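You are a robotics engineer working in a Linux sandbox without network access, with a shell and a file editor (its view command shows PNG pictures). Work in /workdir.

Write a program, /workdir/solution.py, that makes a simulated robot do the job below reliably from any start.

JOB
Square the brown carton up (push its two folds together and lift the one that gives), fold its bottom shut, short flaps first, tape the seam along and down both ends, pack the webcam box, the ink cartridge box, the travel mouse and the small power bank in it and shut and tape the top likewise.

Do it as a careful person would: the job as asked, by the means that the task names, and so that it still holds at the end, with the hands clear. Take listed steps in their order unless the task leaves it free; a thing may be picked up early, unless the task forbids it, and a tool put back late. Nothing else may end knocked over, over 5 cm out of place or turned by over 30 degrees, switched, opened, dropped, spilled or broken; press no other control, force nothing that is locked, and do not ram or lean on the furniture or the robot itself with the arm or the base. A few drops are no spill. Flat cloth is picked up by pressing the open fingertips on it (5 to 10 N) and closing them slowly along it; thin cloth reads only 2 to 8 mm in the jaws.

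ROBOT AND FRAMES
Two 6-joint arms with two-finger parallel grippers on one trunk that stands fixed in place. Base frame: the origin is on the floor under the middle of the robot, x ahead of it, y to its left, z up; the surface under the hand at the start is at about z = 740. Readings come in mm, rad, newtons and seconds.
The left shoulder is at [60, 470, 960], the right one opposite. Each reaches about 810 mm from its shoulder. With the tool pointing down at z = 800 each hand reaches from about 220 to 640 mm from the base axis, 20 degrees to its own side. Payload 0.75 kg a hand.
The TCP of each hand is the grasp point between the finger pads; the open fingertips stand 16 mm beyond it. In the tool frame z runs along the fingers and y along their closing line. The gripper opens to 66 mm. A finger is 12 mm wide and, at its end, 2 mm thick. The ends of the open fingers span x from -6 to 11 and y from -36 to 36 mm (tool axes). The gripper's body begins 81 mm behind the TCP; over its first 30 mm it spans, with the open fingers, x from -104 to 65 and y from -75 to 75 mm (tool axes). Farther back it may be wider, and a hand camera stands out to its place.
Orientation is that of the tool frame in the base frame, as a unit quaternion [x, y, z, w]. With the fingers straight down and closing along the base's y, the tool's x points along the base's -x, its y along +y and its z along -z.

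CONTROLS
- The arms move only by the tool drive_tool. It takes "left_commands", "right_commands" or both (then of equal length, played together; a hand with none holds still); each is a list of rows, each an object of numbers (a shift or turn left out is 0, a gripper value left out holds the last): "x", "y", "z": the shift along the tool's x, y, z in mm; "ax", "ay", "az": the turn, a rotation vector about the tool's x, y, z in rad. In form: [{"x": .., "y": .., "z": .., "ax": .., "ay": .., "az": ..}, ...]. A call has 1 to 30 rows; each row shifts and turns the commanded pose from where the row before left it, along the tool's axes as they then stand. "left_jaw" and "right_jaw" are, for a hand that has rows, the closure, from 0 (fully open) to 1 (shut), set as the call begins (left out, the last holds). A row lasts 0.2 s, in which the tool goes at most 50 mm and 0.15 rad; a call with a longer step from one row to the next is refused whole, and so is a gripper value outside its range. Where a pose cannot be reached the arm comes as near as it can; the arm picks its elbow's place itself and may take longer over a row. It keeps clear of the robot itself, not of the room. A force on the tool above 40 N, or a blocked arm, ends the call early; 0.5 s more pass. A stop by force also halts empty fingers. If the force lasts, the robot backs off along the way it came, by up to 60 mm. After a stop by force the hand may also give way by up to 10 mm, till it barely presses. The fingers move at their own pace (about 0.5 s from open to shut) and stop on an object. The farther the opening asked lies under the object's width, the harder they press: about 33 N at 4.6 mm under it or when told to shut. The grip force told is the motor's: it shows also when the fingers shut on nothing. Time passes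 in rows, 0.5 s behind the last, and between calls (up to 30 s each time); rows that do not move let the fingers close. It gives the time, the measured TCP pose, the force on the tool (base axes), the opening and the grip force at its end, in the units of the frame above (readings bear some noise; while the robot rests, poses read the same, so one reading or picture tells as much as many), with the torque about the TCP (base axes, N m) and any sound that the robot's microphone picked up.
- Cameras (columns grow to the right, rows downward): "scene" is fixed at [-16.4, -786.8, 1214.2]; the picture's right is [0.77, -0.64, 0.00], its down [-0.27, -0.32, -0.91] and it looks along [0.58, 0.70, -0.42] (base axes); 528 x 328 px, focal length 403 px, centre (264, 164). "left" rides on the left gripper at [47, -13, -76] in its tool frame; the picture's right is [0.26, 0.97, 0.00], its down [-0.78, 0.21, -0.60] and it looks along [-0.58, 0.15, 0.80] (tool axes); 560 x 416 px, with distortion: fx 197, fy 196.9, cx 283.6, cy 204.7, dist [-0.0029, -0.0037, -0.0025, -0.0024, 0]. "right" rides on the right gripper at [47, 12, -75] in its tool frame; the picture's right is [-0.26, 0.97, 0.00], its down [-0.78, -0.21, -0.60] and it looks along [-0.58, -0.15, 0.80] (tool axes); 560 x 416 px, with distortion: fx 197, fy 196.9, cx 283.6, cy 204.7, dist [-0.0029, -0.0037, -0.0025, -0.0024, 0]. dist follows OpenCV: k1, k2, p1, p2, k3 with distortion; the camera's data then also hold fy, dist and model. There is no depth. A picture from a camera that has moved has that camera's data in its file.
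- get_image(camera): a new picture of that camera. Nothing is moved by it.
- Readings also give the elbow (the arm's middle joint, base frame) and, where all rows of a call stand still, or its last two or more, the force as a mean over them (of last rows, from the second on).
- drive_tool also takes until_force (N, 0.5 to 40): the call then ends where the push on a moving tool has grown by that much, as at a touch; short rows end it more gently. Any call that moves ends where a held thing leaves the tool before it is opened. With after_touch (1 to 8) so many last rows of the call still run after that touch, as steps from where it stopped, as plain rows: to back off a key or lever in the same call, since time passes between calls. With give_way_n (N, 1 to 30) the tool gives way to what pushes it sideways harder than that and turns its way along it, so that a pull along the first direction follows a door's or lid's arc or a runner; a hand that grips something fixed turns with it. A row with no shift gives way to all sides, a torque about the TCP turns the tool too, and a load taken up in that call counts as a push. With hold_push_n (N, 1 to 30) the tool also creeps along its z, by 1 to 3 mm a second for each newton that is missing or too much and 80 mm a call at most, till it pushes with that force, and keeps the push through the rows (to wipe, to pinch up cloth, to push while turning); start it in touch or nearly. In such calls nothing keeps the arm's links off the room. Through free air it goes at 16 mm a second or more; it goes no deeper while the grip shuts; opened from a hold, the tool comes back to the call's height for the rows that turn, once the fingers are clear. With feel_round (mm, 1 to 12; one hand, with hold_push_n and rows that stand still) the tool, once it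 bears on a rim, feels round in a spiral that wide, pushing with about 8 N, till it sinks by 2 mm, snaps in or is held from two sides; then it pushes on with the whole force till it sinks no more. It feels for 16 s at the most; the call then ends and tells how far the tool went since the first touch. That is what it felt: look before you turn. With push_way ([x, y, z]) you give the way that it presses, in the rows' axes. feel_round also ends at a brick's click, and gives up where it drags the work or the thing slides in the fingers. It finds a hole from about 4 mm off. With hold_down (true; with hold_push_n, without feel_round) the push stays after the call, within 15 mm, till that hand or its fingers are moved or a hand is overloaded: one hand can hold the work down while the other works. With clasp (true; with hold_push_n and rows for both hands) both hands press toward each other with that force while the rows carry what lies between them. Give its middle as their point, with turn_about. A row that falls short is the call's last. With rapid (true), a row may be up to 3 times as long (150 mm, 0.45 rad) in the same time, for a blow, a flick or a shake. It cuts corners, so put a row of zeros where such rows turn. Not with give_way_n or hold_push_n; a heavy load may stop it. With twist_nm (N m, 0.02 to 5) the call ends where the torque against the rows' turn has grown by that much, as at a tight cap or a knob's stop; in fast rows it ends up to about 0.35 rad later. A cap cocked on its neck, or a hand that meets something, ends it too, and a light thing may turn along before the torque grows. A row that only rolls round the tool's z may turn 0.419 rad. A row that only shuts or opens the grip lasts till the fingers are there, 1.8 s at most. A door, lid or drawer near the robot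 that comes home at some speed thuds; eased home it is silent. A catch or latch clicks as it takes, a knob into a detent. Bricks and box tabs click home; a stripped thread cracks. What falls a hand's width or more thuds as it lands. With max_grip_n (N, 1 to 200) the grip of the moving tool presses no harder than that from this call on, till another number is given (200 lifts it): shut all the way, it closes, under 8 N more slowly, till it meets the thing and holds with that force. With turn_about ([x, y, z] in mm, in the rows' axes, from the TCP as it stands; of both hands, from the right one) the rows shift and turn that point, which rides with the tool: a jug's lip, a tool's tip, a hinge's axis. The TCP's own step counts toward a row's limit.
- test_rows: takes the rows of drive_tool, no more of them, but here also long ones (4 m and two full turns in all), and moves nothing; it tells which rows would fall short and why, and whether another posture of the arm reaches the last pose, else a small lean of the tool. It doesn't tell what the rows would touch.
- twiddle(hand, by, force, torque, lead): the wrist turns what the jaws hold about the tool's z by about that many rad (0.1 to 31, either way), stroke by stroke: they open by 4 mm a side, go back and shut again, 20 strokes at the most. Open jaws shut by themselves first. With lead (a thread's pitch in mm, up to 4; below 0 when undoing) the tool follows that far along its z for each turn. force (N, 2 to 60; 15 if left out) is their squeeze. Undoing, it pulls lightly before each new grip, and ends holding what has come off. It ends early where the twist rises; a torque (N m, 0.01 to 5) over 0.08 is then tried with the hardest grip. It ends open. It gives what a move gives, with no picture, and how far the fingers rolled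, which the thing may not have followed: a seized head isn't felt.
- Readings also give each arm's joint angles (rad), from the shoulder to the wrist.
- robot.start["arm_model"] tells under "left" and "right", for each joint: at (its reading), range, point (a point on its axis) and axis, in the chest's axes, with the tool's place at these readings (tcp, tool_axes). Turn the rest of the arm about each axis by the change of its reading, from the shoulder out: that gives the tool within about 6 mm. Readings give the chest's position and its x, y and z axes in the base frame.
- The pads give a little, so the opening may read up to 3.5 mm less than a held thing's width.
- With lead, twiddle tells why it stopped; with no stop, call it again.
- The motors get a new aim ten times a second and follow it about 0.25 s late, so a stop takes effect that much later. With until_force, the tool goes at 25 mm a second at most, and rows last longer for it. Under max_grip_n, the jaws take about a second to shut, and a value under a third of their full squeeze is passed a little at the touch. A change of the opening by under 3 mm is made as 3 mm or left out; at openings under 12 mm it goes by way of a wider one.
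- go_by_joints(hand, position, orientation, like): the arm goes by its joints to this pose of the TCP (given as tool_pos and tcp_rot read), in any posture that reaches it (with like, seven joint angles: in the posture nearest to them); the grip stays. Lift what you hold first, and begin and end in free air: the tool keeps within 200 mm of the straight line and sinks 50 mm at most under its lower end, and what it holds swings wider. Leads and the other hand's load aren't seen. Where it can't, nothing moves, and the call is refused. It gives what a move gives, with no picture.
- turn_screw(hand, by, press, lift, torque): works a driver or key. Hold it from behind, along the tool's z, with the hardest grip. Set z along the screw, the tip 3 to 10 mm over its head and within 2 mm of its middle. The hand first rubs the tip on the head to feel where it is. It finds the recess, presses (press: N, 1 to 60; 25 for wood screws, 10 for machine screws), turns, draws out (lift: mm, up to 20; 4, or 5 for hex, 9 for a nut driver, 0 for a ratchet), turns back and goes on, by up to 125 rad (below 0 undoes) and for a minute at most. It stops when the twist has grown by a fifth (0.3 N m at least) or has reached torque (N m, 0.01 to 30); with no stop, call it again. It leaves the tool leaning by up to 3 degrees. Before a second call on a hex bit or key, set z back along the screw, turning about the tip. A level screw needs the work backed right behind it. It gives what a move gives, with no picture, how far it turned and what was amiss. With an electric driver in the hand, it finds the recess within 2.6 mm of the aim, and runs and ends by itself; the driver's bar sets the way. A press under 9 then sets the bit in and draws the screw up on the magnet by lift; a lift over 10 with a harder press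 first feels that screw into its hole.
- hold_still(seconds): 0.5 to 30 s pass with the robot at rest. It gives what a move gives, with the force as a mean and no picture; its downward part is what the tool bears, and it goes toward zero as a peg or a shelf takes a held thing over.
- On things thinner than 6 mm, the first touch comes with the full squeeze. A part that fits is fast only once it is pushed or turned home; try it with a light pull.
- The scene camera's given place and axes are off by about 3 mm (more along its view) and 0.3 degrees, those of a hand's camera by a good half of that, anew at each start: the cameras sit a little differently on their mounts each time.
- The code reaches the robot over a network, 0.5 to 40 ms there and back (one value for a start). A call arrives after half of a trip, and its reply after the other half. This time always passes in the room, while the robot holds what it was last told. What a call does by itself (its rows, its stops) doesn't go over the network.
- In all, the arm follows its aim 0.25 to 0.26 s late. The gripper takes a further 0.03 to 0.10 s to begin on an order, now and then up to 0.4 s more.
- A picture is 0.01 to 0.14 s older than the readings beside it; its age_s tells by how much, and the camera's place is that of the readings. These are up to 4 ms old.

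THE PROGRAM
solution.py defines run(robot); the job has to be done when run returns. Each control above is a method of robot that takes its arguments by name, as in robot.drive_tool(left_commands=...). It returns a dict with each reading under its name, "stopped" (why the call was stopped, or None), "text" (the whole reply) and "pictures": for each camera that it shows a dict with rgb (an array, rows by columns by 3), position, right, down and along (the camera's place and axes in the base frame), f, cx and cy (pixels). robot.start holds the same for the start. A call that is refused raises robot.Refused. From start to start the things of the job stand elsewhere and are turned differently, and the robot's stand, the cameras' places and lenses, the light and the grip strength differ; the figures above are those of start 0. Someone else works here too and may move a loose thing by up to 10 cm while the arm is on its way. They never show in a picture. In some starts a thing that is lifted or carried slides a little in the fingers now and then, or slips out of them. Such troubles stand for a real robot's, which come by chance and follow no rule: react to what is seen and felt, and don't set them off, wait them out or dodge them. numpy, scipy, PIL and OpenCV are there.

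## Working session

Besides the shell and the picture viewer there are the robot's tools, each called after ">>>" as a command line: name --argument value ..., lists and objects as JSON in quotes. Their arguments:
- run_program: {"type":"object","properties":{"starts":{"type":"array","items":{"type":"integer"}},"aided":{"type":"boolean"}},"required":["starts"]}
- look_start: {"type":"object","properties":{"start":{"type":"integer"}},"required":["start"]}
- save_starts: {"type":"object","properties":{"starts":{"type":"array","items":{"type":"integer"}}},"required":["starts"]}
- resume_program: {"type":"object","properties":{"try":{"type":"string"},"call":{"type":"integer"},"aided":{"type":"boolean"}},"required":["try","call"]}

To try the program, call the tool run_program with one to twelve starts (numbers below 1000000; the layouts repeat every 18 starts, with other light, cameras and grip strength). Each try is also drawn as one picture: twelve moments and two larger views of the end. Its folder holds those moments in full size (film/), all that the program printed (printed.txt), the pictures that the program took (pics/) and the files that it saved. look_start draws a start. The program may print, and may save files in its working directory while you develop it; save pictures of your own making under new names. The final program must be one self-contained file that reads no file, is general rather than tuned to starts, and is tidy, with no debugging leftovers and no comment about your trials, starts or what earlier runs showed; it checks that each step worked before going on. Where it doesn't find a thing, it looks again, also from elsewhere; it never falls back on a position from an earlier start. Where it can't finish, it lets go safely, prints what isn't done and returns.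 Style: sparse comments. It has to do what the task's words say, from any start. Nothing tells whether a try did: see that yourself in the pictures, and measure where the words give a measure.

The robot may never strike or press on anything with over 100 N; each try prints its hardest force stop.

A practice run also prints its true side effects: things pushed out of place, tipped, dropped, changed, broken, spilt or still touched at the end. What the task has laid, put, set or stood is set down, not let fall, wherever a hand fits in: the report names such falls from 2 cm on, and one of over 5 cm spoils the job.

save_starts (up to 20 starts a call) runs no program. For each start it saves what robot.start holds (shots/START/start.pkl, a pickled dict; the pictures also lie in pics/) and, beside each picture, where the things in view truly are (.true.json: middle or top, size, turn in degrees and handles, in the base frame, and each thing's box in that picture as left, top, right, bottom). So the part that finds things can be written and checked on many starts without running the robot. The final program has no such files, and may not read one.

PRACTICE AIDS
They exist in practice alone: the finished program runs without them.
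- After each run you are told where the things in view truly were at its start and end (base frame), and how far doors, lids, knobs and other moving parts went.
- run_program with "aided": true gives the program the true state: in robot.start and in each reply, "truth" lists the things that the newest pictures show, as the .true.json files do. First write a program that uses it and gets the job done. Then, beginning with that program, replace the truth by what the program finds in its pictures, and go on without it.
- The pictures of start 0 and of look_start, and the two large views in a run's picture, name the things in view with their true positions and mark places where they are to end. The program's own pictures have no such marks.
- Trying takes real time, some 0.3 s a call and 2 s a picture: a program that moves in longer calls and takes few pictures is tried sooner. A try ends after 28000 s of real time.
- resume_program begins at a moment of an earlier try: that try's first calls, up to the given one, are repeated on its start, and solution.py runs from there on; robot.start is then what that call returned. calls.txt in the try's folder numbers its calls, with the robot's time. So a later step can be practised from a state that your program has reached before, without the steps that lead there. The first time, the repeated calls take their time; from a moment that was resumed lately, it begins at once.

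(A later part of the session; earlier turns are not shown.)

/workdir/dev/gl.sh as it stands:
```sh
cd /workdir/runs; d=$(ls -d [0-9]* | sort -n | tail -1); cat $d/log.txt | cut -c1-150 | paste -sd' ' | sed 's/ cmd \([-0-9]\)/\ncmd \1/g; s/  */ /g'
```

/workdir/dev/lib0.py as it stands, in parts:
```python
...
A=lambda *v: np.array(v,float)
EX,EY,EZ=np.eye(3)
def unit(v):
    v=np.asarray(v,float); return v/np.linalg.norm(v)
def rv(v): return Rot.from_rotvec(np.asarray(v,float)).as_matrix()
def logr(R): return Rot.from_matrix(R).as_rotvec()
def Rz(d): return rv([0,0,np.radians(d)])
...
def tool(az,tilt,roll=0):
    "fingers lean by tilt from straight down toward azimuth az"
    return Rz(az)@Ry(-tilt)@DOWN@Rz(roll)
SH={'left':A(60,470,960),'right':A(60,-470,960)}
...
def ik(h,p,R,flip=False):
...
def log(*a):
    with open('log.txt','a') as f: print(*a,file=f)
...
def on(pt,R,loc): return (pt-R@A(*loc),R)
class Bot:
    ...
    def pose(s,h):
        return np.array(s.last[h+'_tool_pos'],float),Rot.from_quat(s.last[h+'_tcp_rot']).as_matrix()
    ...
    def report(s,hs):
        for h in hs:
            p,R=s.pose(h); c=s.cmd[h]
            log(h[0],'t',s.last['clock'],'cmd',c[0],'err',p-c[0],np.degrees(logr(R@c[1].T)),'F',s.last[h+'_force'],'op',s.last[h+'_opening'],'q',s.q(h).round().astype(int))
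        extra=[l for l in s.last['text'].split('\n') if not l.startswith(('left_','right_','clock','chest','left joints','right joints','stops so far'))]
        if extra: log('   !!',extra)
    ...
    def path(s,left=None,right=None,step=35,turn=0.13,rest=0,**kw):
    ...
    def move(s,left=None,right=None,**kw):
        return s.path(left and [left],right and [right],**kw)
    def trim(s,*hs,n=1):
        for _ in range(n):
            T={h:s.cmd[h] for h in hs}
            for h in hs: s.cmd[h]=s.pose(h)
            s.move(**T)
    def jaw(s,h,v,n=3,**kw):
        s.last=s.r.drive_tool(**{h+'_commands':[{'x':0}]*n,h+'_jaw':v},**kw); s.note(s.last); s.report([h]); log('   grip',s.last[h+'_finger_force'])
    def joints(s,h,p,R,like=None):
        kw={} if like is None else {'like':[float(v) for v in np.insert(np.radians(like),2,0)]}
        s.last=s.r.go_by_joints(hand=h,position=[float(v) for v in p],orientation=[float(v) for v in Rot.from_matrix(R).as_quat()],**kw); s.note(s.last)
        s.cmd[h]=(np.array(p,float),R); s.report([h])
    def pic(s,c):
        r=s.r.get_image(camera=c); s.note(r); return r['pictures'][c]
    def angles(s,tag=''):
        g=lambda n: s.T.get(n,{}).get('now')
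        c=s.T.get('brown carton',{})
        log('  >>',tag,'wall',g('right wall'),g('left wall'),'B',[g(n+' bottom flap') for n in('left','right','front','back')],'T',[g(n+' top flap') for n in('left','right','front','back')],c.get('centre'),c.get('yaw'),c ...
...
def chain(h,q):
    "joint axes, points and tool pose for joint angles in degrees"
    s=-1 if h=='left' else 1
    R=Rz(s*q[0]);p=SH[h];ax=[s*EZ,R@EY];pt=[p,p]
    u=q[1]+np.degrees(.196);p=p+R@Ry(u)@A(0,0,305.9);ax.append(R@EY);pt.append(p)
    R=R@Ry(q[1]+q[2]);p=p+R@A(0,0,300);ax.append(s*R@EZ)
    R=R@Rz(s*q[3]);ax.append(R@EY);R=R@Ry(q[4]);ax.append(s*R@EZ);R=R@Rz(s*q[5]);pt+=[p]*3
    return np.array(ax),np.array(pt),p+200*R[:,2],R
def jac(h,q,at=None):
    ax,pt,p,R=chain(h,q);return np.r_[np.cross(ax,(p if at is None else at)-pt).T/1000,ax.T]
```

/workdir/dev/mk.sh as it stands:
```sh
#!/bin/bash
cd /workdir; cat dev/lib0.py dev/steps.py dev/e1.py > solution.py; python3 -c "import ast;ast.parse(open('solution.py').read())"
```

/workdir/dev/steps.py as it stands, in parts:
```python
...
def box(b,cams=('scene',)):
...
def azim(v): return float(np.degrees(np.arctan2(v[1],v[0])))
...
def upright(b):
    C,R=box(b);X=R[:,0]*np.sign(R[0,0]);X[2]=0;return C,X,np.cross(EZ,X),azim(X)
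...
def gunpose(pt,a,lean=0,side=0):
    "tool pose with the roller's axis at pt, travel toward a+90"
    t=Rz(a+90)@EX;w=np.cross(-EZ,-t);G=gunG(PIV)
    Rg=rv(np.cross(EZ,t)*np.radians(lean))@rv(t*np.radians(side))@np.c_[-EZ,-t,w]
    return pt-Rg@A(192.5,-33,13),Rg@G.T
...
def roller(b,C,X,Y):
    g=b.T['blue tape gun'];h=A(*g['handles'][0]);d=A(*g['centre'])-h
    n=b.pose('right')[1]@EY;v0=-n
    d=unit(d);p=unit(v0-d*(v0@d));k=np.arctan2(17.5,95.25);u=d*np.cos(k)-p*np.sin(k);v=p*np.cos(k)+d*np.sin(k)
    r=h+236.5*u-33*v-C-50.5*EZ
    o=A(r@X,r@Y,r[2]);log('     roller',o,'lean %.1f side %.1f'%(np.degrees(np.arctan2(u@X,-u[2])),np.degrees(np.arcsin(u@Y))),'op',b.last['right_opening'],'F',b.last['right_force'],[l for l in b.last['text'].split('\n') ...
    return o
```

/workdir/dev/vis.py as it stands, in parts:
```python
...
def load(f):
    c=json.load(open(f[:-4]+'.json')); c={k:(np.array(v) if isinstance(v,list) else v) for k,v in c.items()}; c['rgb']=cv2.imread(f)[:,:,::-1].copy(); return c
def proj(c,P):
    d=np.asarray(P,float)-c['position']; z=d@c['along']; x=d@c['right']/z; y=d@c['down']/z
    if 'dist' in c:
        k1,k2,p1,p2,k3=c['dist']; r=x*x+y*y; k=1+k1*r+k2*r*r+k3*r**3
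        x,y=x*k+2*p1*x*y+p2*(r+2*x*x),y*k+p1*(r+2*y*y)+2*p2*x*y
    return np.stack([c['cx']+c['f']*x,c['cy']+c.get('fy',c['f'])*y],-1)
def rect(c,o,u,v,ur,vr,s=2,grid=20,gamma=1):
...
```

```bash
cd /workdir; cat > dev/plot.py <<'E'
import cv2,numpy as np
def panel(series,w=250,h=220,title=''):
    im=np.full((h,w,3),255,np.uint8);X=np.concatenate([s[0] for s in series]);Y=np.concatenate([s[1] for s in series])
    x0,x1,y0,y1=X.min(),X.max()+1e-9,Y.min(),Y.max()+1e-9
    f=lambda x,y:(int(8+(x-x0)/(x1-x0)*(w-16)),int(h-18-(y-y0)/(y1-y0)*(h-36)))
    cv2.line(im,f(x0,0),f(x1,0),(200,)*3);cv2.line(im,f(0,y0),f(0,y1),(200,)*3);cv2.rectangle(im,(0,0),(w-1,h-1),(150,)*3)
    for x,y,c in series:
        for a,b in zip(x,y): cv2.circle(im,f(a,b),2,c,-1)
    cv2.putText(im,'%s y %.2f..%.2f'%(title,y0,y1),(3,12),0,.4,(0,0,0));cv2.putText(im,'x %.2f..%.2f'%(x0,x1),(3,h-4),0,.4,(0,0,0))
    return im
def grid(P,f='/workdir/v/b.png'): cv2.imwrite(f,np.vstack([np.hstack(r) for r in P]))
E
cat > dev/fitk.py <<'E'
exec(open('/workdir/dev/lib0.py').read()+open('/workdir/dev/plot.py').read())
np.set_printoptions(precision=2)
S=[]
for st in (17,3):
  _,D,T=pickle.load(open(f'/workdir/runs/041_start{st}/cal.pkl','rb'))
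  for h in ('left','right'):
    E=[];prev=None
    for cmd,r,_,_ in D:
        q=np.degrees(np.array(r[h+'_joint angles'])[[0,1,3,4,5,6]]);qc=ik(h,*cmd[h]);qm=ik(h,A(*r[h+'_tool_pos']),Rot.from_quat(r[h+'_tcp_rot']).as_matrix())
        ax,pt,p,R=chain(h,q);g=np.cross(ax,p-90*R[:,2]-pt)[:,2]/1000
        if prev is not None and np.abs(qm-q).max()<1 and np.abs(qm-qc).max()<6:
            E.append((qm-qc,qc-prev,jac(h,q).T@A(*r[h+'_force'],*r[h+'_moment']),g))
        prev=qm
    S.append(np.array(E))
col=[(0,0,255),(255,0,0),(0,160,255),(0,160,0)]
grid([[panel([(np.clip(E[:,1,j],-8,8),E[:,0,j],c) for E,c in zip(S,col)],title='err/step') for j in range(6)],
[panel([(E[:,0,j],E[:,2,j],c) for E,c in zip(S,col)],title='tau/err') for j in range(6)],
[panel([(E[:,3,j],E[:,0,j],c) for E,c in zip(S,col)],title='err/g') for j in range(6)]])
E
python3 dev/fitk.py
```

```text
(no output)
```

View /workdir/v/b.png

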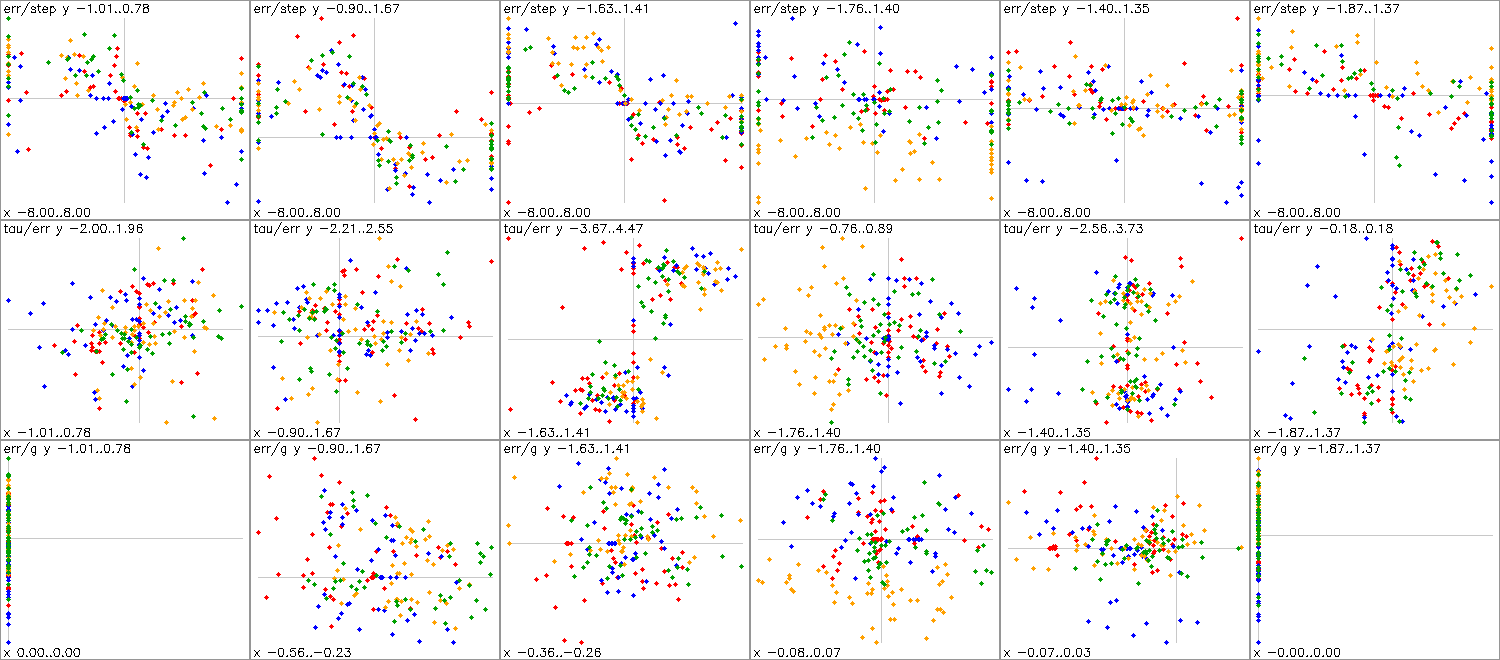

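```bash
cd /workdir; cat > dev/fitk.py <<'E'
exec(open('/workdir/dev/lib0.py').read()+open('/workdir/dev/plot.py').read())
import glob
np.set_printoptions(precision=2)
D=[]
for f in sorted(glob.glob('/workdir/runs/0[0-3]*/rec.txt'))+['/workdir/runs/040_start17/rec.txt']:
    for l in open(f):
        h,cp,cR,p,quat,q,F,M,rest=json.loads(l);q=np.degrees(np.array(q)[[0,1,3,4,5,6]]);R=Rot.from_quat(quat).as_matrix()
        qc=ik(h,A(*cp),np.array(cR));qm=ik(h,A(*p),R)
        if qc is None or qm is None or qm[4]<20 or np.abs(qm-q).max()>2 or np.linalg.norm(F)<14 or np.abs(qm-qc).max()>9: continue
        D.append((qm-qc,jac(h,q,A(*p)+16*R[:,2])[:3].T@A(*F)))
D=np.array(D);print(len(D))
for j in range(6):
    x,y=D[:,1,j],np.radians(D[:,0,j]);k=np.polyfit(x,y,1);print(j,'K',1/k[0],'off',np.degrees(k[1]),np.corrcoef(x,y)[0,1], x.std()/y.std())
grid([[panel([(D[:,1,j],D[:,0,j],(0,0,255))],title='err/tau') for j in range(6)]])
E
python3 dev/fitk.py
```

```text
136
0 K 75.49279929298609 off -0.15507552912887843 0.8774061223882335 66.23784429589207
1 K 341.6644309952271 off -0.45440946891903394 0.669457034583574 228.7296567967487
2 K 395.45012625292344 off -0.0006121673021511482 0.5781224425375221 228.61859289111175
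3 K 141.81226179474348 off -0.2796764590789153 0.42720179398032 60.58245264712122
4 K 479.3617970191183 off 0.25446682468670495 0.3505038583949126 168.01815942231994
5 K -4.473875955166933 off -0.20326978131464954 -0.06274582376818674 0.2807170322436326
```

View /workdir/v/b.png

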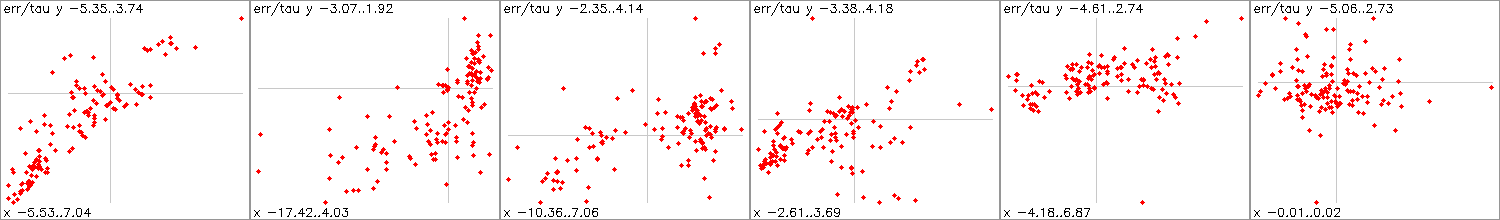

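```bash
cd /workdir; cat >> dev/lib0.py <<'E'
KJ=A(66,280,280,70,200,10)
def bear(h,T,F,at=None):
    "command that makes the tool at pose T push with force F at the point at"
    q=ik(h,*T);at=T[0]+16*T[1][:,2] if at is None else at
    return chain(h,q+np.degrees(jac(h,q,at)[:3].T@F/KJ))[2:]
E
python3 - <<'E'
exec(open('/workdir/dev/lib0.py').read()+open('/workdir/dev/steps.py').read())
T=chain('left',A(43,41,58,34,62,21))[2:];print(T[0]);c=bear('left',T,A(0,0,-28));print(c[0]-T[0],np.degrees(logr(c[1]@T[1].T)))
C=A(383.5,-48.6,866.4);yaw=-29;X=Rz(yaw)@EX;Y=Rz(yaw)@EY
for x,z,l,F in ((125,-40,0,-X),(125,-40,-25,-X),(100,12,0,-EZ),(0,12,10,-EZ),(-100,12,20,-EZ),(-125,-30,55,X)):
    pt=C+x*X+(50.5+z)*EZ;T=gunpose(pt,yaw+90,l);c=bear('right',T,F*10,pt);d=c[0]+c[1]@T[1].T@(pt-T[0])-pt;print(x,z,l,A(d@X,d@Y,d[2]),ik('right',*T))
E
```

```text
[437.3 -16.8 941.1]
[ -5.8  13.5 -54.3] [ 5.8  2.8 -0.7]
125 -40 0 [-77.8  18.3   5.2] [ 30.4  21.3  69.6  26.5  52.5 -40. ]
125 -40 -25 [-66.8  17.3  14.9] [ 17.8  43.6  40.4  45.7  76.9 -36. ]
100 12 0 [  4.   -8.3 -18.1] [ 33.1  19.2  62.8  22.2  59.4 -32.6]
0 12 10 [ -1.8  -7.7 -17.2] [ 53.5   8.5  78.   -2.5  48.6 -10.7]
-100 12 20 [ -7.2  -7.2 -17.9] [ 75.8  10.5  77.2 -30.7  54.5  16.1]
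-125 -30 55 [57.2 -1.6 15.2] [ 98.2  32.3  72.1 -68.5  72.9  34.4]
```

```bash
cd /workdir; cat >> dev/steps.py <<'E'
def gunat(C,X,x,z,lean,fx=0,fz=0,y=0):
    Y=np.cross(EZ,X);pt=C+x*X+y*Y+(50.5+z)*EZ;T=gunpose(pt,azim(X)+90,lean)
    if not(fx or fz): return T
    c=bear('right',T,fx*X+fz*EZ,pt);d=c[0]+c[1]@T[1].T@(pt-T[0])-pt
    return T[0]+d-.4*(d@Y)*Y,T[1]
def tape(b):
    C,X,Y,yaw=upright(b)
    def go(*W,step=12):
        b.path(right=[gunat(C,X,*w) for w in W],step=step,rest=1);b.pic('scene');log('cmd',*W[-1]);roller(b,C,X,Y);return b.last['text']
    go((140,70,0),(95,35,5),step=25);b.trim('right');go((95,12,5,0,-14));go((20,12,8,0,-14));go((30,40,5),(100,130,0),step=25)
    p,R=b.pose('left');b.move(left=(p+45*EZ,R),step=15)
    C,X,Y,yaw=upright(b);RL=tool(yaw-70,38,-90);q=C+0*X+56*Y+50.5*EZ
    b.path(left=[on(q+50*EZ,RL,TIP),on(q+15*EZ,RL,TIP)],rest=1,left_jaw=1);b.trim('left');b.move(left=on(q-16*EZ+8*Y,RL,TIP),step=10,rest=1);b.report(['left'])
    C,X,Y,yaw=upright(b);b.angles()
    go((165,60,0),(160,-35,0),step=25);b.trim('right');go((125,-45,0,-8,0));go((125,-5,0,-8,0));go((125,22,0,-4,0),(100,12,4,0,-15));box(b)
    go((0,12,10,0,-15));go((-104,12,20,0,-15));box(b)
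    go((-132,10,35),(-135,-14,52));go((-125,-14,55,10,0));go((-125,-50,55,10,0));box(b);b.angles()
    go((-160,-45,50),(-215,-30,30),(-200,60,10),step=25);b.pic('left');box(b)
    p,R=b.pose('left');b.move(left=(p+45*EZ,R),step=15)
E
cat > dev/e1.py <<'E'
def run(robot):
    b=Bot(robot);b.quiet=True
    tape(b);C,X,Y,yaw=upright(b)
    b.move(right=(A(400,-400,1080),tool(10,30)))
    b.path(left=[(C-210*X+60*Y+130*EZ,tool(yaw-15,50))],left_jaw=0);b.pic('left');b.pic('scene')
E
dev/mk.sh
```

```text
(no output)
```

>>> resume_program --try "037_start17" --call 166 --aided true

```text
start 17: the program ran to its end; ended at 316 s after 48 calls; force stops 0; side effects: spares gun is still touched; picture: runs/042_start17/film.png
truly, at the start (base frame, mm): brown carton middle [430.0, -156.0, 742.0], turned -78.0 degrees; webcam box middle [330.0, 61.0, 765.0], turned -174.0 degrees; brown carton inside top [386.0, -165.0, 818.0], turned -78.0 degrees; ink cartridge box middle [507.0, 255.0, 764.0], turned 125.0 degrees; travel mouse middle [452.0, 78.0, 756.0], turned -115.0 degrees; small power bank middle [588.0, 127.0, 751.0], turned 7.0 degrees; brown carton left wall middle [422.0, -122.0, 748.0], turned to 2.0 degrees (shut 90.0, open 0.0); brown carton left bottom flap middle [339.0, -139.0, 748.0], turned to 0.0 degrees (shut 90.0, open 0.0); brown carton back bottom flap middle [374.0, -321.0, 751.0], turned to 0.0 degrees (shut 90.0, open 0.0); brown carton front bottom flap middle [343.0, -175.0, 742.0], turned to 0.0 degrees (shut 90.0, open 0.0); brown carton back wall middle [461.0, -303.0, 751.0], turned to 178.0 degrees (shut 90.0, open 0.0); brown carton left top flap middle [505.0, -104.0, 748.0], turned to 0.0 degrees (shut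 90.0, open 0.0); brown carton right bottom flap middle [385.0, -355.0, 744.0], turned to -0.0 degrees (shut 90.0, open 0.0); brown carton right wall middle [468.0, -337.0, 744.0], turned to 2.0 degrees (shut 90.0, open 0.0); brown carton front top flap middle [517.0, -138.0, 742.0], turned to 0.0 degrees (shut 90.0, open 0.0); brown carton back top flap middle [548.0, -284.0, 751.0], turned to 0.0 degrees (shut 90.0, open 0.0)
truly, at the end (base frame, mm): brown carton middle [349.0, -98.0, 866.0], turned -30.0 degrees; webcam box middle [324.0, 394.0, 765.0], turned 180.0 degrees; brown carton inside top [387.0, -31.0, 911.0], turned -30.0 degrees; ink cartridge box middle [507.0, 255.0, 764.0], turned 125.0 degrees; small power bank middle [588.0, 127.0, 751.0], turned 7.0 degrees; blue tape gun middle [372.0, -416.0, 1029.0], turned 167.0 degrees; brown carton left bottom flap middle [322.0, 6.0, 913.0], turned to 90.0 degrees (shut 90.0, open 0.0); brown carton left wall middle [289.0, 25.0, 866.0], turned to 90.4 degrees (shut 90.0, open 0.0); brown carton back bottom flap middle [405.0, 4.0, 917.0], turned to 90.3 degrees (shut 90.0, open 0.0); brown carton left top flap middle [289.0, 25.0, 782.0], turned to -0.0 degrees (shut 90.0, open 0.0); brown carton front bottom flap middle [368.0, -64.0, 917.0], turned to 90.3 degrees (shut 90.0, open 0.0); brown carton back wall middle [423.0, 37.0, 866.0], turned to 89.6 degrees (shut 90.0, open 0.0); brown carton back top flap middle [423.0, 36.0, 778.0], turned to 1.7 degrees (shut 90.0, open 0.0); brown carton right bottom flap middle [450.0, -67.0, 913.0], turned to 90.0 degrees (shut 90.0, open 0.0); brown carton front top flap middle [349.0, -98.0, 778.0], turned to -0.3 degrees (shut 90.0, open 0.0); brown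 carton right wall middle [483.0, -85.0, 866.0], turned to 90.4 degrees (shut 90.0, open 0.0)
truly, parts that move: brown carton left wall turns from 90 (shut) to 0 (open) degrees: 2 at the start, 2 to 90.6 on the way, 90.4 at the end; brown carton left bottom flap turns from 90 (shut) to 0 (open) degrees: 0 at the start, 0 to 90.1 on the way, 90 at the end; brown carton back bottom flap turns from 90 (shut) to 0 (open) degrees: 0 at the start, 0 to 90.3 on the way, 90.3 at the end; brown carton front bottom flap turns from 90 (shut) to 0 (open) degrees: 0 at the start, 0 to 90.3 on the way, 90.3 at the end; brown carton back wall turns from 90 (shut) to 0 (open) degrees: 178 at the start, 89.4 to 178 on the way, 89.6 at the end; brown carton left top flap turns from 90 (shut) to 0 (open) degrees: 0 at the start, 0 to 0 on the way, -0 at the end; brown carton right bottom flap turns from 90 (shut) to 0 (open) degrees: -0 at the start, -0 to 90.1 on the way, 90 at the end; brown carton right wall turns from 90 (shut) to 0 (open) degrees: 2 at the start, 2 to 90.6 on the way, 90.4 at the end
```

```bash
cd /workdir; dev/gl.sh; cd runs/042_start17/pics; python3 - <<'E'
import cv2,numpy as np,glob
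L=sorted(glob.glob('*left.png'));S=sorted(glob.glob('*scene.png'))
a=cv2.imread(L[-1]).astype(float)
b=cv2.resize(np.clip(a[40:220,170:370]*1.7,0,255).astype(np.uint8),None,fx=3,fy=3,interpolation=cv2.INTER_CUBIC)[::-1,::-1]
a=cv2.imread(S[-2]).astype(float)
c=cv2.resize(np.clip(a[80:200,170:320]*1.5,0,255).astype(np.uint8),(675,540),interpolation=cv2.INTER_CUBIC)
cv2.imwrite('/workdir/v/b.png',np.hstack([b,c]))
E
```

```text
 box [382.7 -49.9 866.5] X [ 87.1 -49.1 0. ] Z [ -0.1 -0.1 -100. ] n 7 res 1.7
cmd 95 35 5 roller [98.1 7. 26.4] lean 6.9 side 1.8 op 21.9 F [15.7, 10.5, 3.3] []
cmd 95 12 5 0 -14 roller [98.9 5.6 12.4] lean 7.5 side 1.9 op 21.9 F [8.6, 5.6, 12.0] ['heard: rip']
cmd 20 12 8 0 -14 roller [35.6 -1. 11.8] lean 11.8 side -0.0 op 21.9 F [7.0, 4.7, 11.5] ['heard: rip, rip'] r t 273.6 cmd [ 504.9 -103.8 1239.5] err [-17.5 2.8 2.7] [-0. -1.7 -0.3] F [-5.3, -4.1, -7.0] op 21.9 q [ 35 33 15 17 90 -19] !! ['right hand out of reach, approached as far as the arm can: row 8 (row 8: the arm is stretched; short by 3.0 mm and 0.0 rad)', 'heard: snap']
cmd 100 130 0 roller [ 91.5 -13.4 123.7] lean 2.8 side -3.7 op 21.9 F [-5.3, -4.1, -7.0] ['heard: snap'] box [378.5 -42.8 866.5] X [ 86.4 -50.3 0. ] Z [ 0. -0. -100.] n 7 res 1.8 l t 279.9 cmd [415.4 21.7 913.6] err [ -7.8 -12.1 22. ] [-2.2 -0.5 -1.1] F [-1.2, -1.4, 27.5] op 0.0 q [42 33 75 41 56 12] box [381.8 -52.7 866.5] X [ 86.4 -50.4 -0. ] Z [ -0.2 -0.2 -100. ] n 7 res 1.9 >> wall 90.6 90.6 B [90.0, 90.0, 90.3, 90.3] T [-0.0, -0.0, 3.0, None] [344.0, -120.0, 866.0] -30.0 90
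cmd 160 -35 0 roller [163.3 -11.7 -60.7] lean 0.5 side -5.5 op 21.9 F [19.1, 9.1, 0.3] []
cmd 125 -45 0 -8 0 roller [126.5 -2.5 -49.6] lean 12.9 side -2.9 op 24.0 F [18.8, 6.0, -1.9] ['heard: rip']
cmd 125 -5 0 -8 0 roller [126.5 -12.5 -16.9] lean 13.2 side -4.8 op 24.0 F [7.3, -3.3, -11.6] []
cmd 100 12 4 0 -15 roller [97.3 6. 11.8] lean 5.1 side 2.8 op 21.9 F [7.6, 5.5, 13.8] ['heard: rip'] box [382.3 -52.8 866.5] X [ 86.4 -50.4 0. ] Z [ 0. -0. -100.] n 7 res 1.9
cmd 0 12 10 0 -15 roller [16.2 -7.7 12.2] lean 15.3 side -0.7 op 21.6 F [6.4, 5.1, 12.2] ['heard: rip, rip']
cmd -104 12 20 0 -15 roller [-84.7 -10.9 11.8] lean 28.7 side -1.4 op 22.1 F [0.9, -8.3, 1.4] ['heard: rip, rip'] box [382.3 -52.8 866.5] X [ 86.4 -50.4 0. ] Z [ 0. -0. -100.] n 7 res 2.0
cmd -135 -14 52 roller [-133.5 -0.1 -7.3] lean 54.1 side -0.3 op 21.6 F [3.3, -16.2, -5.6] ['heard: rip']
cmd -125 -14 55 10 0 roller [-124.6 -16.2 -27.5] lean 45.6 side -3.8 op 24.6 F [-6.8, 19.2, -4.3] ['heard: rip']
cmd -125 -50 55 10 0 roller [-126.1 -15.4 -49.3] lean 44.2 side -3.3 op 24.8 F [-6.3, 2.3, 1.5] ['heard: snap'] box [385. -52.1 866.5] X [ 86.6 -50. 0. ] Z [ -0. -0.1 -100. ] n 7 res 1.7 >> wall 90.4 90.4 B [90.1, 90.1, 90.3, 90.3] T [-0.0, -0.0, 1.0, None] [347.0, -119.0, 866.0] -30.0 90
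cmd -200 60 10 roller [-222. -17.3 39.9] lean 7.8 side -4.3 op 23.0 F [-0.6, 2.6, -9.2] [] box [385.1 -52. 866.6] X [ 86.6 -50. -0.2] Z [ -0.1 0.1 -100. ] n 7 res 1.5 box [387.1 -44. 866.6] X [ 86.6 -50. -0.2] Z [ -0.1 0.1 -100. ] n 7 res 1.5
```

View /workdir/v/b.png

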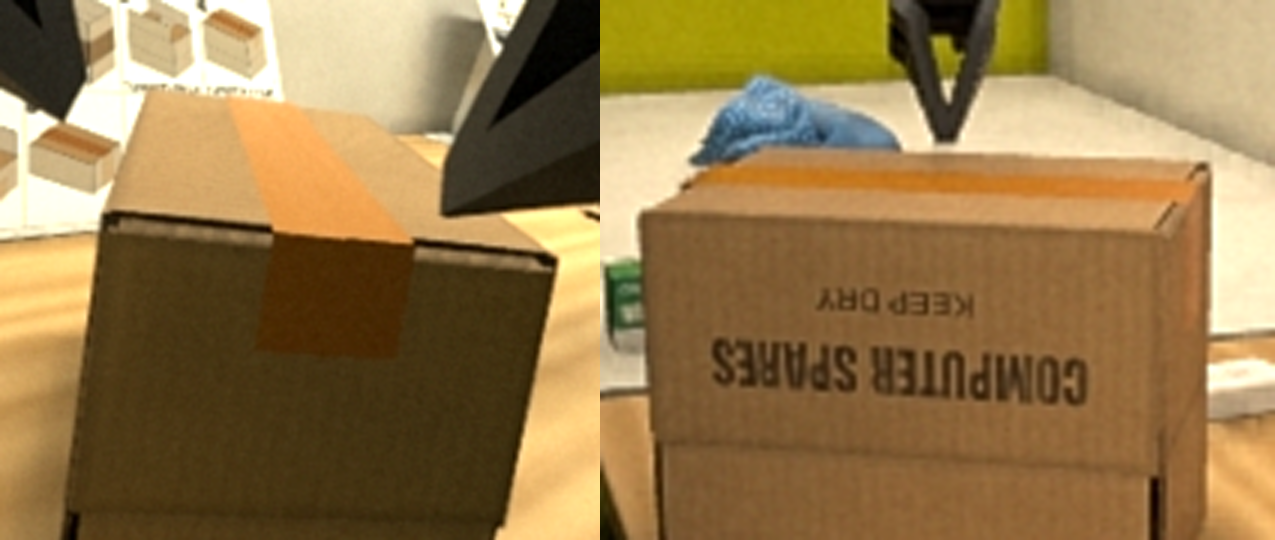

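```bash
cd /workdir
python3 - <<'E'
exec(open('/workdir/dev/lib0.py').read()+open('/workdir/dev/vis.py').read())
out=[]
for st in (17,3):
  S,D,T=pickle.load(open(f'/workdir/runs/041_start{st}/cal.pkl','rb'))
  for i,(cmd,r,L,Rr) in enumerate(D):
    if L is None: continue
    for c,h in ((L,'right'),(Rr,'left')):
        c={k:(np.array(v) if isinstance(v,list) else v) for k,v in c.items()}
        p=A(*r[h+'_tool_pos']);R=Rot.from_quat(r[h+'_tcp_rot']).as_matrix();m=p-85*R[:,2];d=m-c['position']
        if d@c['along']<100: continue
        u=proj(c,m)
        if 30<u[0]<530 and 30<u[1]<330: print(st,i,h,u,np.linalg.norm(d).round(),'facing',abs(unit(d)@R[:,0]).round(2),r[h+'_opening'])
E
cat runs/036_start17/calls.txt | sed -n '145,147p'; ls runs/035_start17/pics | grep png | tr '\n' ' '
```

```text
17 0 right [211.7 302.1] 389.0 facing 0.85 65.9
17 9 right [117.9 262.5] 371.0 facing 0.9 0.0
17 15 right [159.6 224.7] 591.0 facing 0.61 0.0
17 18 right [353.8 223.5] 572.0 facing 0.82 65.9
17 18 left [419.5 310.2] 583.0 facing 0.45 65.9
17 21 left [329.4 327.8] 498.0 facing 0.99 0.0
17 42 left [422.3 238.5] 604.0 facing 0.27 65.9
3 6 left [518.4 259. ] 752.0 facing 0.58 65.5
3 15 right [231.1  81.7] 585.0 facing 0.36 0.0
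3 21 right [259.1 195.6] 478.0 facing 0.82 0.0
3 21 left [339.2 285.7] 513.0 facing 0.21 0.0
3 24 left [426.1 297.6] 735.0 facing 0.69 66.0
3 33 left [483.6 139.3] 523.0 facing 0.99 0.0
145 229.7 s drive_tool
146 229.7 s get_image
147 229.8 s get_image
055_scene.png 062_scene.png 069_scene.png 076_scene.png 083_scene.png 090_scene.png 
```

```bash
cd /workdir; python3 - <<'E'
exec(open('/workdir/dev/lib0.py').read()+open('/workdir/dev/vis.py').read())
out=[]
for st,i,h in ((17,0,'right'),(17,9,'right'),(3,21,'right'),(3,33,'left')):
    S,D,T=pickle.load(open(f'/workdir/runs/041_start{st}/cal.pkl','rb'))
    cmd,r,L,Rr=D[i];c=L if h=='right' else Rr
    c={k:(np.array(v) if isinstance(v,list) else v) for k,v in c.items()}
    p=A(*r[h+'_tool_pos']);R=Rot.from_quat(r[h+'_tcp_rot']).as_matrix()
    out.append(rect(c,p,R[:,1],R[:,2],(-120,120),(-200,60),s=1.5,grid=20,gamma=.5))
cv2.imwrite('v/b.png',np.hstack(out))
E
```

```text
(no output)
```

View /workdir/v/b.png

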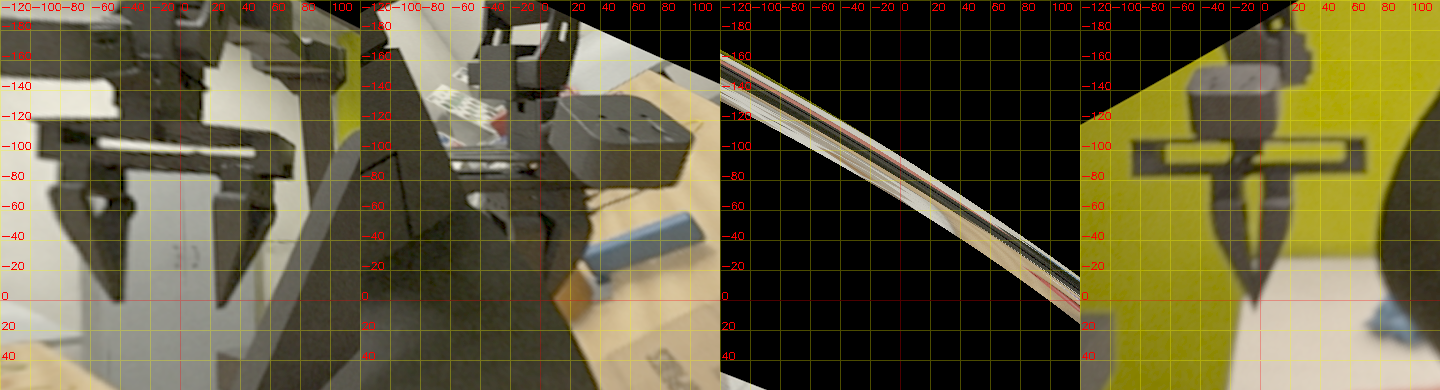

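```bash
cd /workdir
cat >> dev/steps.py <<'E'
def putgun(b,hp=A(455,-539,769),yaw=-10):
    p=hp+52*Rz(yaw)@EX;az=azim(p-SH['right']);d=yaw-az;s=-1 if d>0 else 1
    if abs(d)<7: yaw=az-7*s
    R=tool(yaw+180*s,0);u=Rz(yaw)@EX
    b.path(right=[(A(400,-450,1050),tool(az,0)),(A(400,-450,1050),tool(az+90*s,0)),(A(400,-450,1050),R)],turn=.14)
    G=lambda a:(p+190*(1-np.cos(np.radians(a)))*u+(190*np.sin(np.radians(a))-6)*EZ,R)
    b.move(right=(G(46)[0]+45*EZ,R),rest=1);b.trim('right');b.path(right=[G(a) for a in(40,30,20,10,0)],step=15,rest=1);b.report(['right'])
    b.jaw('right',0,3);b.move(right=(p+90*EZ,R));b.pic('right');log(b.T.get('blue tape gun'))
    b.path(right=[(A(400,-450,950),tool(az+90*s,0)),(A(400,-400,950),tool(az,0))],turn=.14)
def hug(C,yaw,phi,gap=0,F=0,d=30):
    Y=Rz(yaw)@EY;W=rv(Y*np.radians(phi));t=90-d*np.cos(np.radians(phi));o={}
    for h,s in(('left',1),('right',-1)):
        T=on(C+s*(76.75+gap)*Y,W@tool(yaw-90*s,t,180),(3,0,16))
        o[h]=bear(h,T,-s*F*Y) if F else T
    return o
def flipway(C,yaw,C1,yaw1,sg,mid=A(400,0,950),ym=-10):
    W=[(C+25*EZ,yaw,0)]
    for f in np.linspace(0,1,13)[1:]:
        k=np.sin(np.pi*f)**.7;c=C+f*(C1-C);y=yaw+f*(yaw1-yaw);a=np.pi*f
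        c=c+k*(mid-c);c[2]=765+111*np.sin(a)+(125 if f<.5 else 51)*abs(np.cos(a));c[2]=max(c[2],925-110*max(0,2*f-1)**2) if f>.15 else c[2]
        W.append((c,y+k*(ym-y),sg*180*f))
    return W
E
python3 - <<'E'
exec(open('/workdir/dev/lib0.py').read()+open('/workdir/dev/steps.py').read())
np.set_printoptions(precision=0)
C=A(387,-44,866.5)
for sg in (1,-1):
  for w in flipway(C,-30,A(385,-30,792),-30,sg):
    H=hug(*w);print(sg,w[0],round(w[1]),round(w[2]),ik('left',*H['left']),ik('right',*H['right']))
E
```

```text
1 [387. -44. 892.] -30 0 [32. 49. 64. 63. 77. 71.] [ 45.  10. 136. 152.  28.  18.]
1 [392. -26. 914.] -22 15 [30. 44. 70. 64. 80. 85.] [ 36.  12. 127. 111.  37.  61.]
1 [395. -16. 929.] -18 30 [28. 43. 72. 68. 84. 98.] [ 31.  17. 121. 100.  50.  79.]
1 [397.  -9. 932.] -14 45 [ 26.  43.  77.  75.  86. 107.] [ 29.  23. 117. 102.  61.  88.]
1 [399.  -4. 925.] -12 60 [ 25.  44.  84.  84.  86. 113.] [ 29.  28. 116. 109.  68.  95.]
1 [400.  -1. 925.] -10 75 [ 24.  42.  93.  93.  84. 120.] [ 30.  30. 118. 118.  72. 102.]
1 [400.   0. 925.] -10 90 [ 25.  39. 101. 102.  80. 129.] [ 32.  30. 123. 129.  72. 111.]
1 [400.  -1. 922.] -10 105 [ 26.  36. 107. 108.  74. 140.] [ 36.  27. 127. 141.  67. 121.]
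1 [399.  -3. 913.] -12 120 [ 28.  33. 110. 109.  67. 154.] [ 41.  23. 131. 152.  59. 131.]
1 [397.  -7. 898.] -14 135 [ 29.  32. 109. 104.  59. 173.] [ 44.  20. 132. 159.  49. 143.]
1 [394. -12. 876.] -18 150 [  30.   34.  102.   92.   57. -164.] [ 46.  19. 132. 162.  40. 156.]
1 [391. -19. 849.] -22 165 [  30.   41.   90.   77.   61. -140.] [ 47.  21. 132. 160.  36. 173.]
1 [385. -30. 816.] -30 180 [  31.   54.   68.   64.   74. -118.] [  48.   25.  134.  163.   40. -173.]
-1 [387. -44. 892.] -30 0 [32. 49. 64. 63. 77. 71.] [ 45.  10. 136. 152.  28.  18.]
-1 [392. -26. 914.] -22 -15 [30. 35. 88. 73. 63. 49.] [ 45.   9. 133. 149.  26.   4.]
-1 [395. -16. 929.] -18 -30 [ 30.  28. 100.  87.  57.  25.] [ 45.  10. 132. 156.  32. -17.]
-1 [397.  -9. 932.] -14 -45 [ 29.  28. 107. 101.  59.  -1.] [ 43.  14. 132. 156.  44. -34.]
-1 [399.  -4. 925.] -12 -60 [ 28.  32. 109. 108.  66. -24.] [ 40.  22. 131. 150.  58. -47.]
-1 [400.  -1. 925.] -10 -75 [ 26.  36. 106. 107.  74. -39.] [ 36.  27. 127. 140.  67. -59.]
-1 [400.   0. 925.] -10 -90 [ 25.  40.  99. 101.  80. -50.] [ 32.  30. 122. 128.  72. -68.]
-1 [400.  -1. 922.] -10 -105 [ 24.  43.  91.  93.  84. -59.] [ 29.  31. 117. 117.  72. -77.]
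-1 [399.  -3. 913.] -12 -120 [ 25.  46.  83.  84.  86. -67.] [ 28.  30. 115. 109.  69. -86.]
-1 [397.  -7. 898.] -14 -135 [ 26.  47.  76.  76.  85. -76.] [ 29.  28. 116. 104.  62. -97.]
-1 [394. -12. 876.] -18 -150 [ 27.  48.  72.  69.  82. -87.] [  32.   25.  120.  107.   52. -111.]
-1 [391. -19. 849.] -22 -165 [  29.   50.   72.   65.   77. -102.] [  37.   23.  127.  124.   41. -135.]
-1 [385. -30. 816.] -30 -180 [  31.   54.   68.   64.   74. -118.] [  48.   25.  134.  163.   40. -173.]
```

```bash
cd /workdir; cat >> dev/steps.py <<'E'
def flip(b,to=(395,-25),yaw1=-25,F=9):
    C,X,Y,yaw=upright(b);H=hug(C+70*EZ,yaw,0,70)
    for h in H: b.jaw(h,0,1);b.joints(h,*H[h],like=ik(h,*H[h]))
    b.move(**hug(C,yaw,0,15),rest=1);b.trim('left','right');box(b);b.quiet=False
    b.move(**hug(C,yaw,0,0,F),step=8,rest=2);box(b)
    C1=A(*to,792);W=flipway(C,yaw,C1,yaw1,-1)
    for i,j in((0,1),(1,4),(4,7),(7,10),(10,13)):
        P=[hug(*w,0,F) for w in W[i:j]];b.path(**{h:[p[h] for p in P] for h in H},step=20,turn=.1,rest=1);log(W[j-1]);box(b)
    b.move(**hug(C1-4*EZ,yaw1,-180,0,F),step=8,rest=2);box(b)
    b.move(**hug(C1,yaw1,-180,25),step=10);b.move(**hug(C1+130*EZ,yaw1,-180,70));box(b);b.angles()
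E
cat > dev/e1.py <<'E'
def run(robot):
    b=Bot(robot);b.quiet=True
    b.move(left=(A(350,220,1020),tool(-40,20)))
    putgun(b);flip(b)
E
dev/mk.sh; tail -1 runs/042_start17/calls.txt
```

```text
214 315.7 s get_image
```

>>> resume_program --try "042_start17" --call 214 --aided true

```text
start 17: the program ran to its end; ended at 368 s after 34 calls; force stops 3, the hardest at 51 N; side effects: none; picture: runs/043_start17/film.png
truly, at the start (base frame, mm): brown carton middle [430.0, -156.0, 742.0], turned -78.0 degrees; webcam box middle [330.0, 61.0, 765.0], turned -174.0 degrees; brown carton inside top [386.0, -165.0, 818.0], turned -78.0 degrees; ink cartridge box middle [507.0, 255.0, 764.0], turned 125.0 degrees; travel mouse middle [452.0, 78.0, 756.0], turned -115.0 degrees; small power bank middle [588.0, 127.0, 751.0], turned 7.0 degrees; brown carton left wall middle [422.0, -122.0, 748.0], turned to 2.0 degrees (shut 90.0, open 0.0); brown carton left bottom flap middle [339.0, -139.0, 748.0], turned to 0.0 degrees (shut 90.0, open 0.0); brown carton back bottom flap middle [374.0, -321.0, 751.0], turned to 0.0 degrees (shut 90.0, open 0.0); brown carton front bottom flap middle [343.0, -175.0, 742.0], turned to 0.0 degrees (shut 90.0, open 0.0); brown carton back wall middle [461.0, -303.0, 751.0], turned to 178.0 degrees (shut 90.0, open 0.0); brown carton left top flap middle [505.0, -104.0, 748.0], turned to 0.0 degrees (shut 90.0, open 0.0); brown carton right bottom flap middle [385.0, -355.0, 744.0], turned to -0.0 degrees (shut 90.0, open 0.0); brown carton right wall middle [468.0, -337.0, 744.0], turned to 2.0 degrees (shut 90.0, open 0.0); brown carton front top flap middle [517.0, -138.0, 742.0], turned to 0.0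 degrees (shut 90.0, open 0.0); brown carton back top flap middle [548.0, -284.0, 751.0], turned to 0.0 degrees (shut 90.0, open 0.0)
truly, at the end (base frame, mm): brown carton middle [422.0, -113.0, 866.0], turned -29.0 degrees; webcam box middle [324.0, 394.0, 765.0], turned 180.0 degrees; brown carton inside top [459.0, -46.0, 911.0], turned -29.0 degrees; travel mouse middle [447.0, 394.0, 756.0], turned -91.0 degrees; brown carton back wall middle [496.0, 22.0, 866.0], turned to 89.6 degrees (shut 90.0, open 0.0); brown carton back bottom flap middle [477.0, -11.0, 917.0], turned to 90.2 degrees (shut 90.0, open 0.0); brown carton left bottom flap middle [395.0, -9.0, 913.0], turned to 89.9 degrees (shut 90.0, open 0.0); brown carton front bottom flap middle [441.0, -79.0, 917.0], turned to 90.2 degrees (shut 90.0, open 0.0); brown carton left wall middle [362.0, 10.0, 866.0], turned to 90.4 degrees (shut 90.0, open 0.0); brown carton front top flap middle [422.0, -112.0, 778.0], turned to 0.4 degrees (shut 90.0, open 0.0); brown carton left top flap middle [362.0, 10.0, 782.0], turned to -0.0 degrees (shut 90.0, open 0.0); brown carton right bottom flap middle [523.0, -82.0, 913.0], turned to 89.9 degrees (shut 90.0, open 0.0); brown carton right wall middle [557.0, -100.0, 866.0], turned to 90.4 degrees (shut 90.0, open 0.0); brown carton right top flap middle [556.0, -100.0, 782.0], turned to 0.0 degrees (shut 90.0, open 0.0); leaflet middle [768.0, -104.0, 873.0], turned -94.0 degrees
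truly, parts that move: brown carton left wall turns from 90 (shut) to 0 (open) degrees: 2 at the start, 2 to 90.6 on the way, 90.4 at the end; brown carton left bottom flap turns from 90 (shut) to 0 (open) degrees: 0 at the start, 0 to 90.1 on the way, 89.9 at the end; brown carton back bottom flap turns from 90 (shut) to 0 (open) degrees: 0 at the start, 0 to 90.3 on the way, 90.2 at the end; brown carton front bottom flap turns from 90 (shut) to 0 (open) degrees: 0 at the start, 0 to 90.3 on the way, 90.2 at the end; brown carton back wall turns from 90 (shut) to 0 (open) degrees: 178 at the start, 89.4 to 178 on the way, 89.6 at the end; brown carton left top flap turns from 90 (shut) to 0 (open) degrees: 0 at the start, 0 to 0 on the way, -0 at the end; brown carton right bottom flap turns from 90 (shut) to 0 (open) degrees: -0 at the start, -0 to 90 on the way, 89.9 at the end; brown carton right wall turns from 90 (shut) to 0 (open) degrees: 2 at the start, 2 to 90.6 on the way, 90.4 at the end
```

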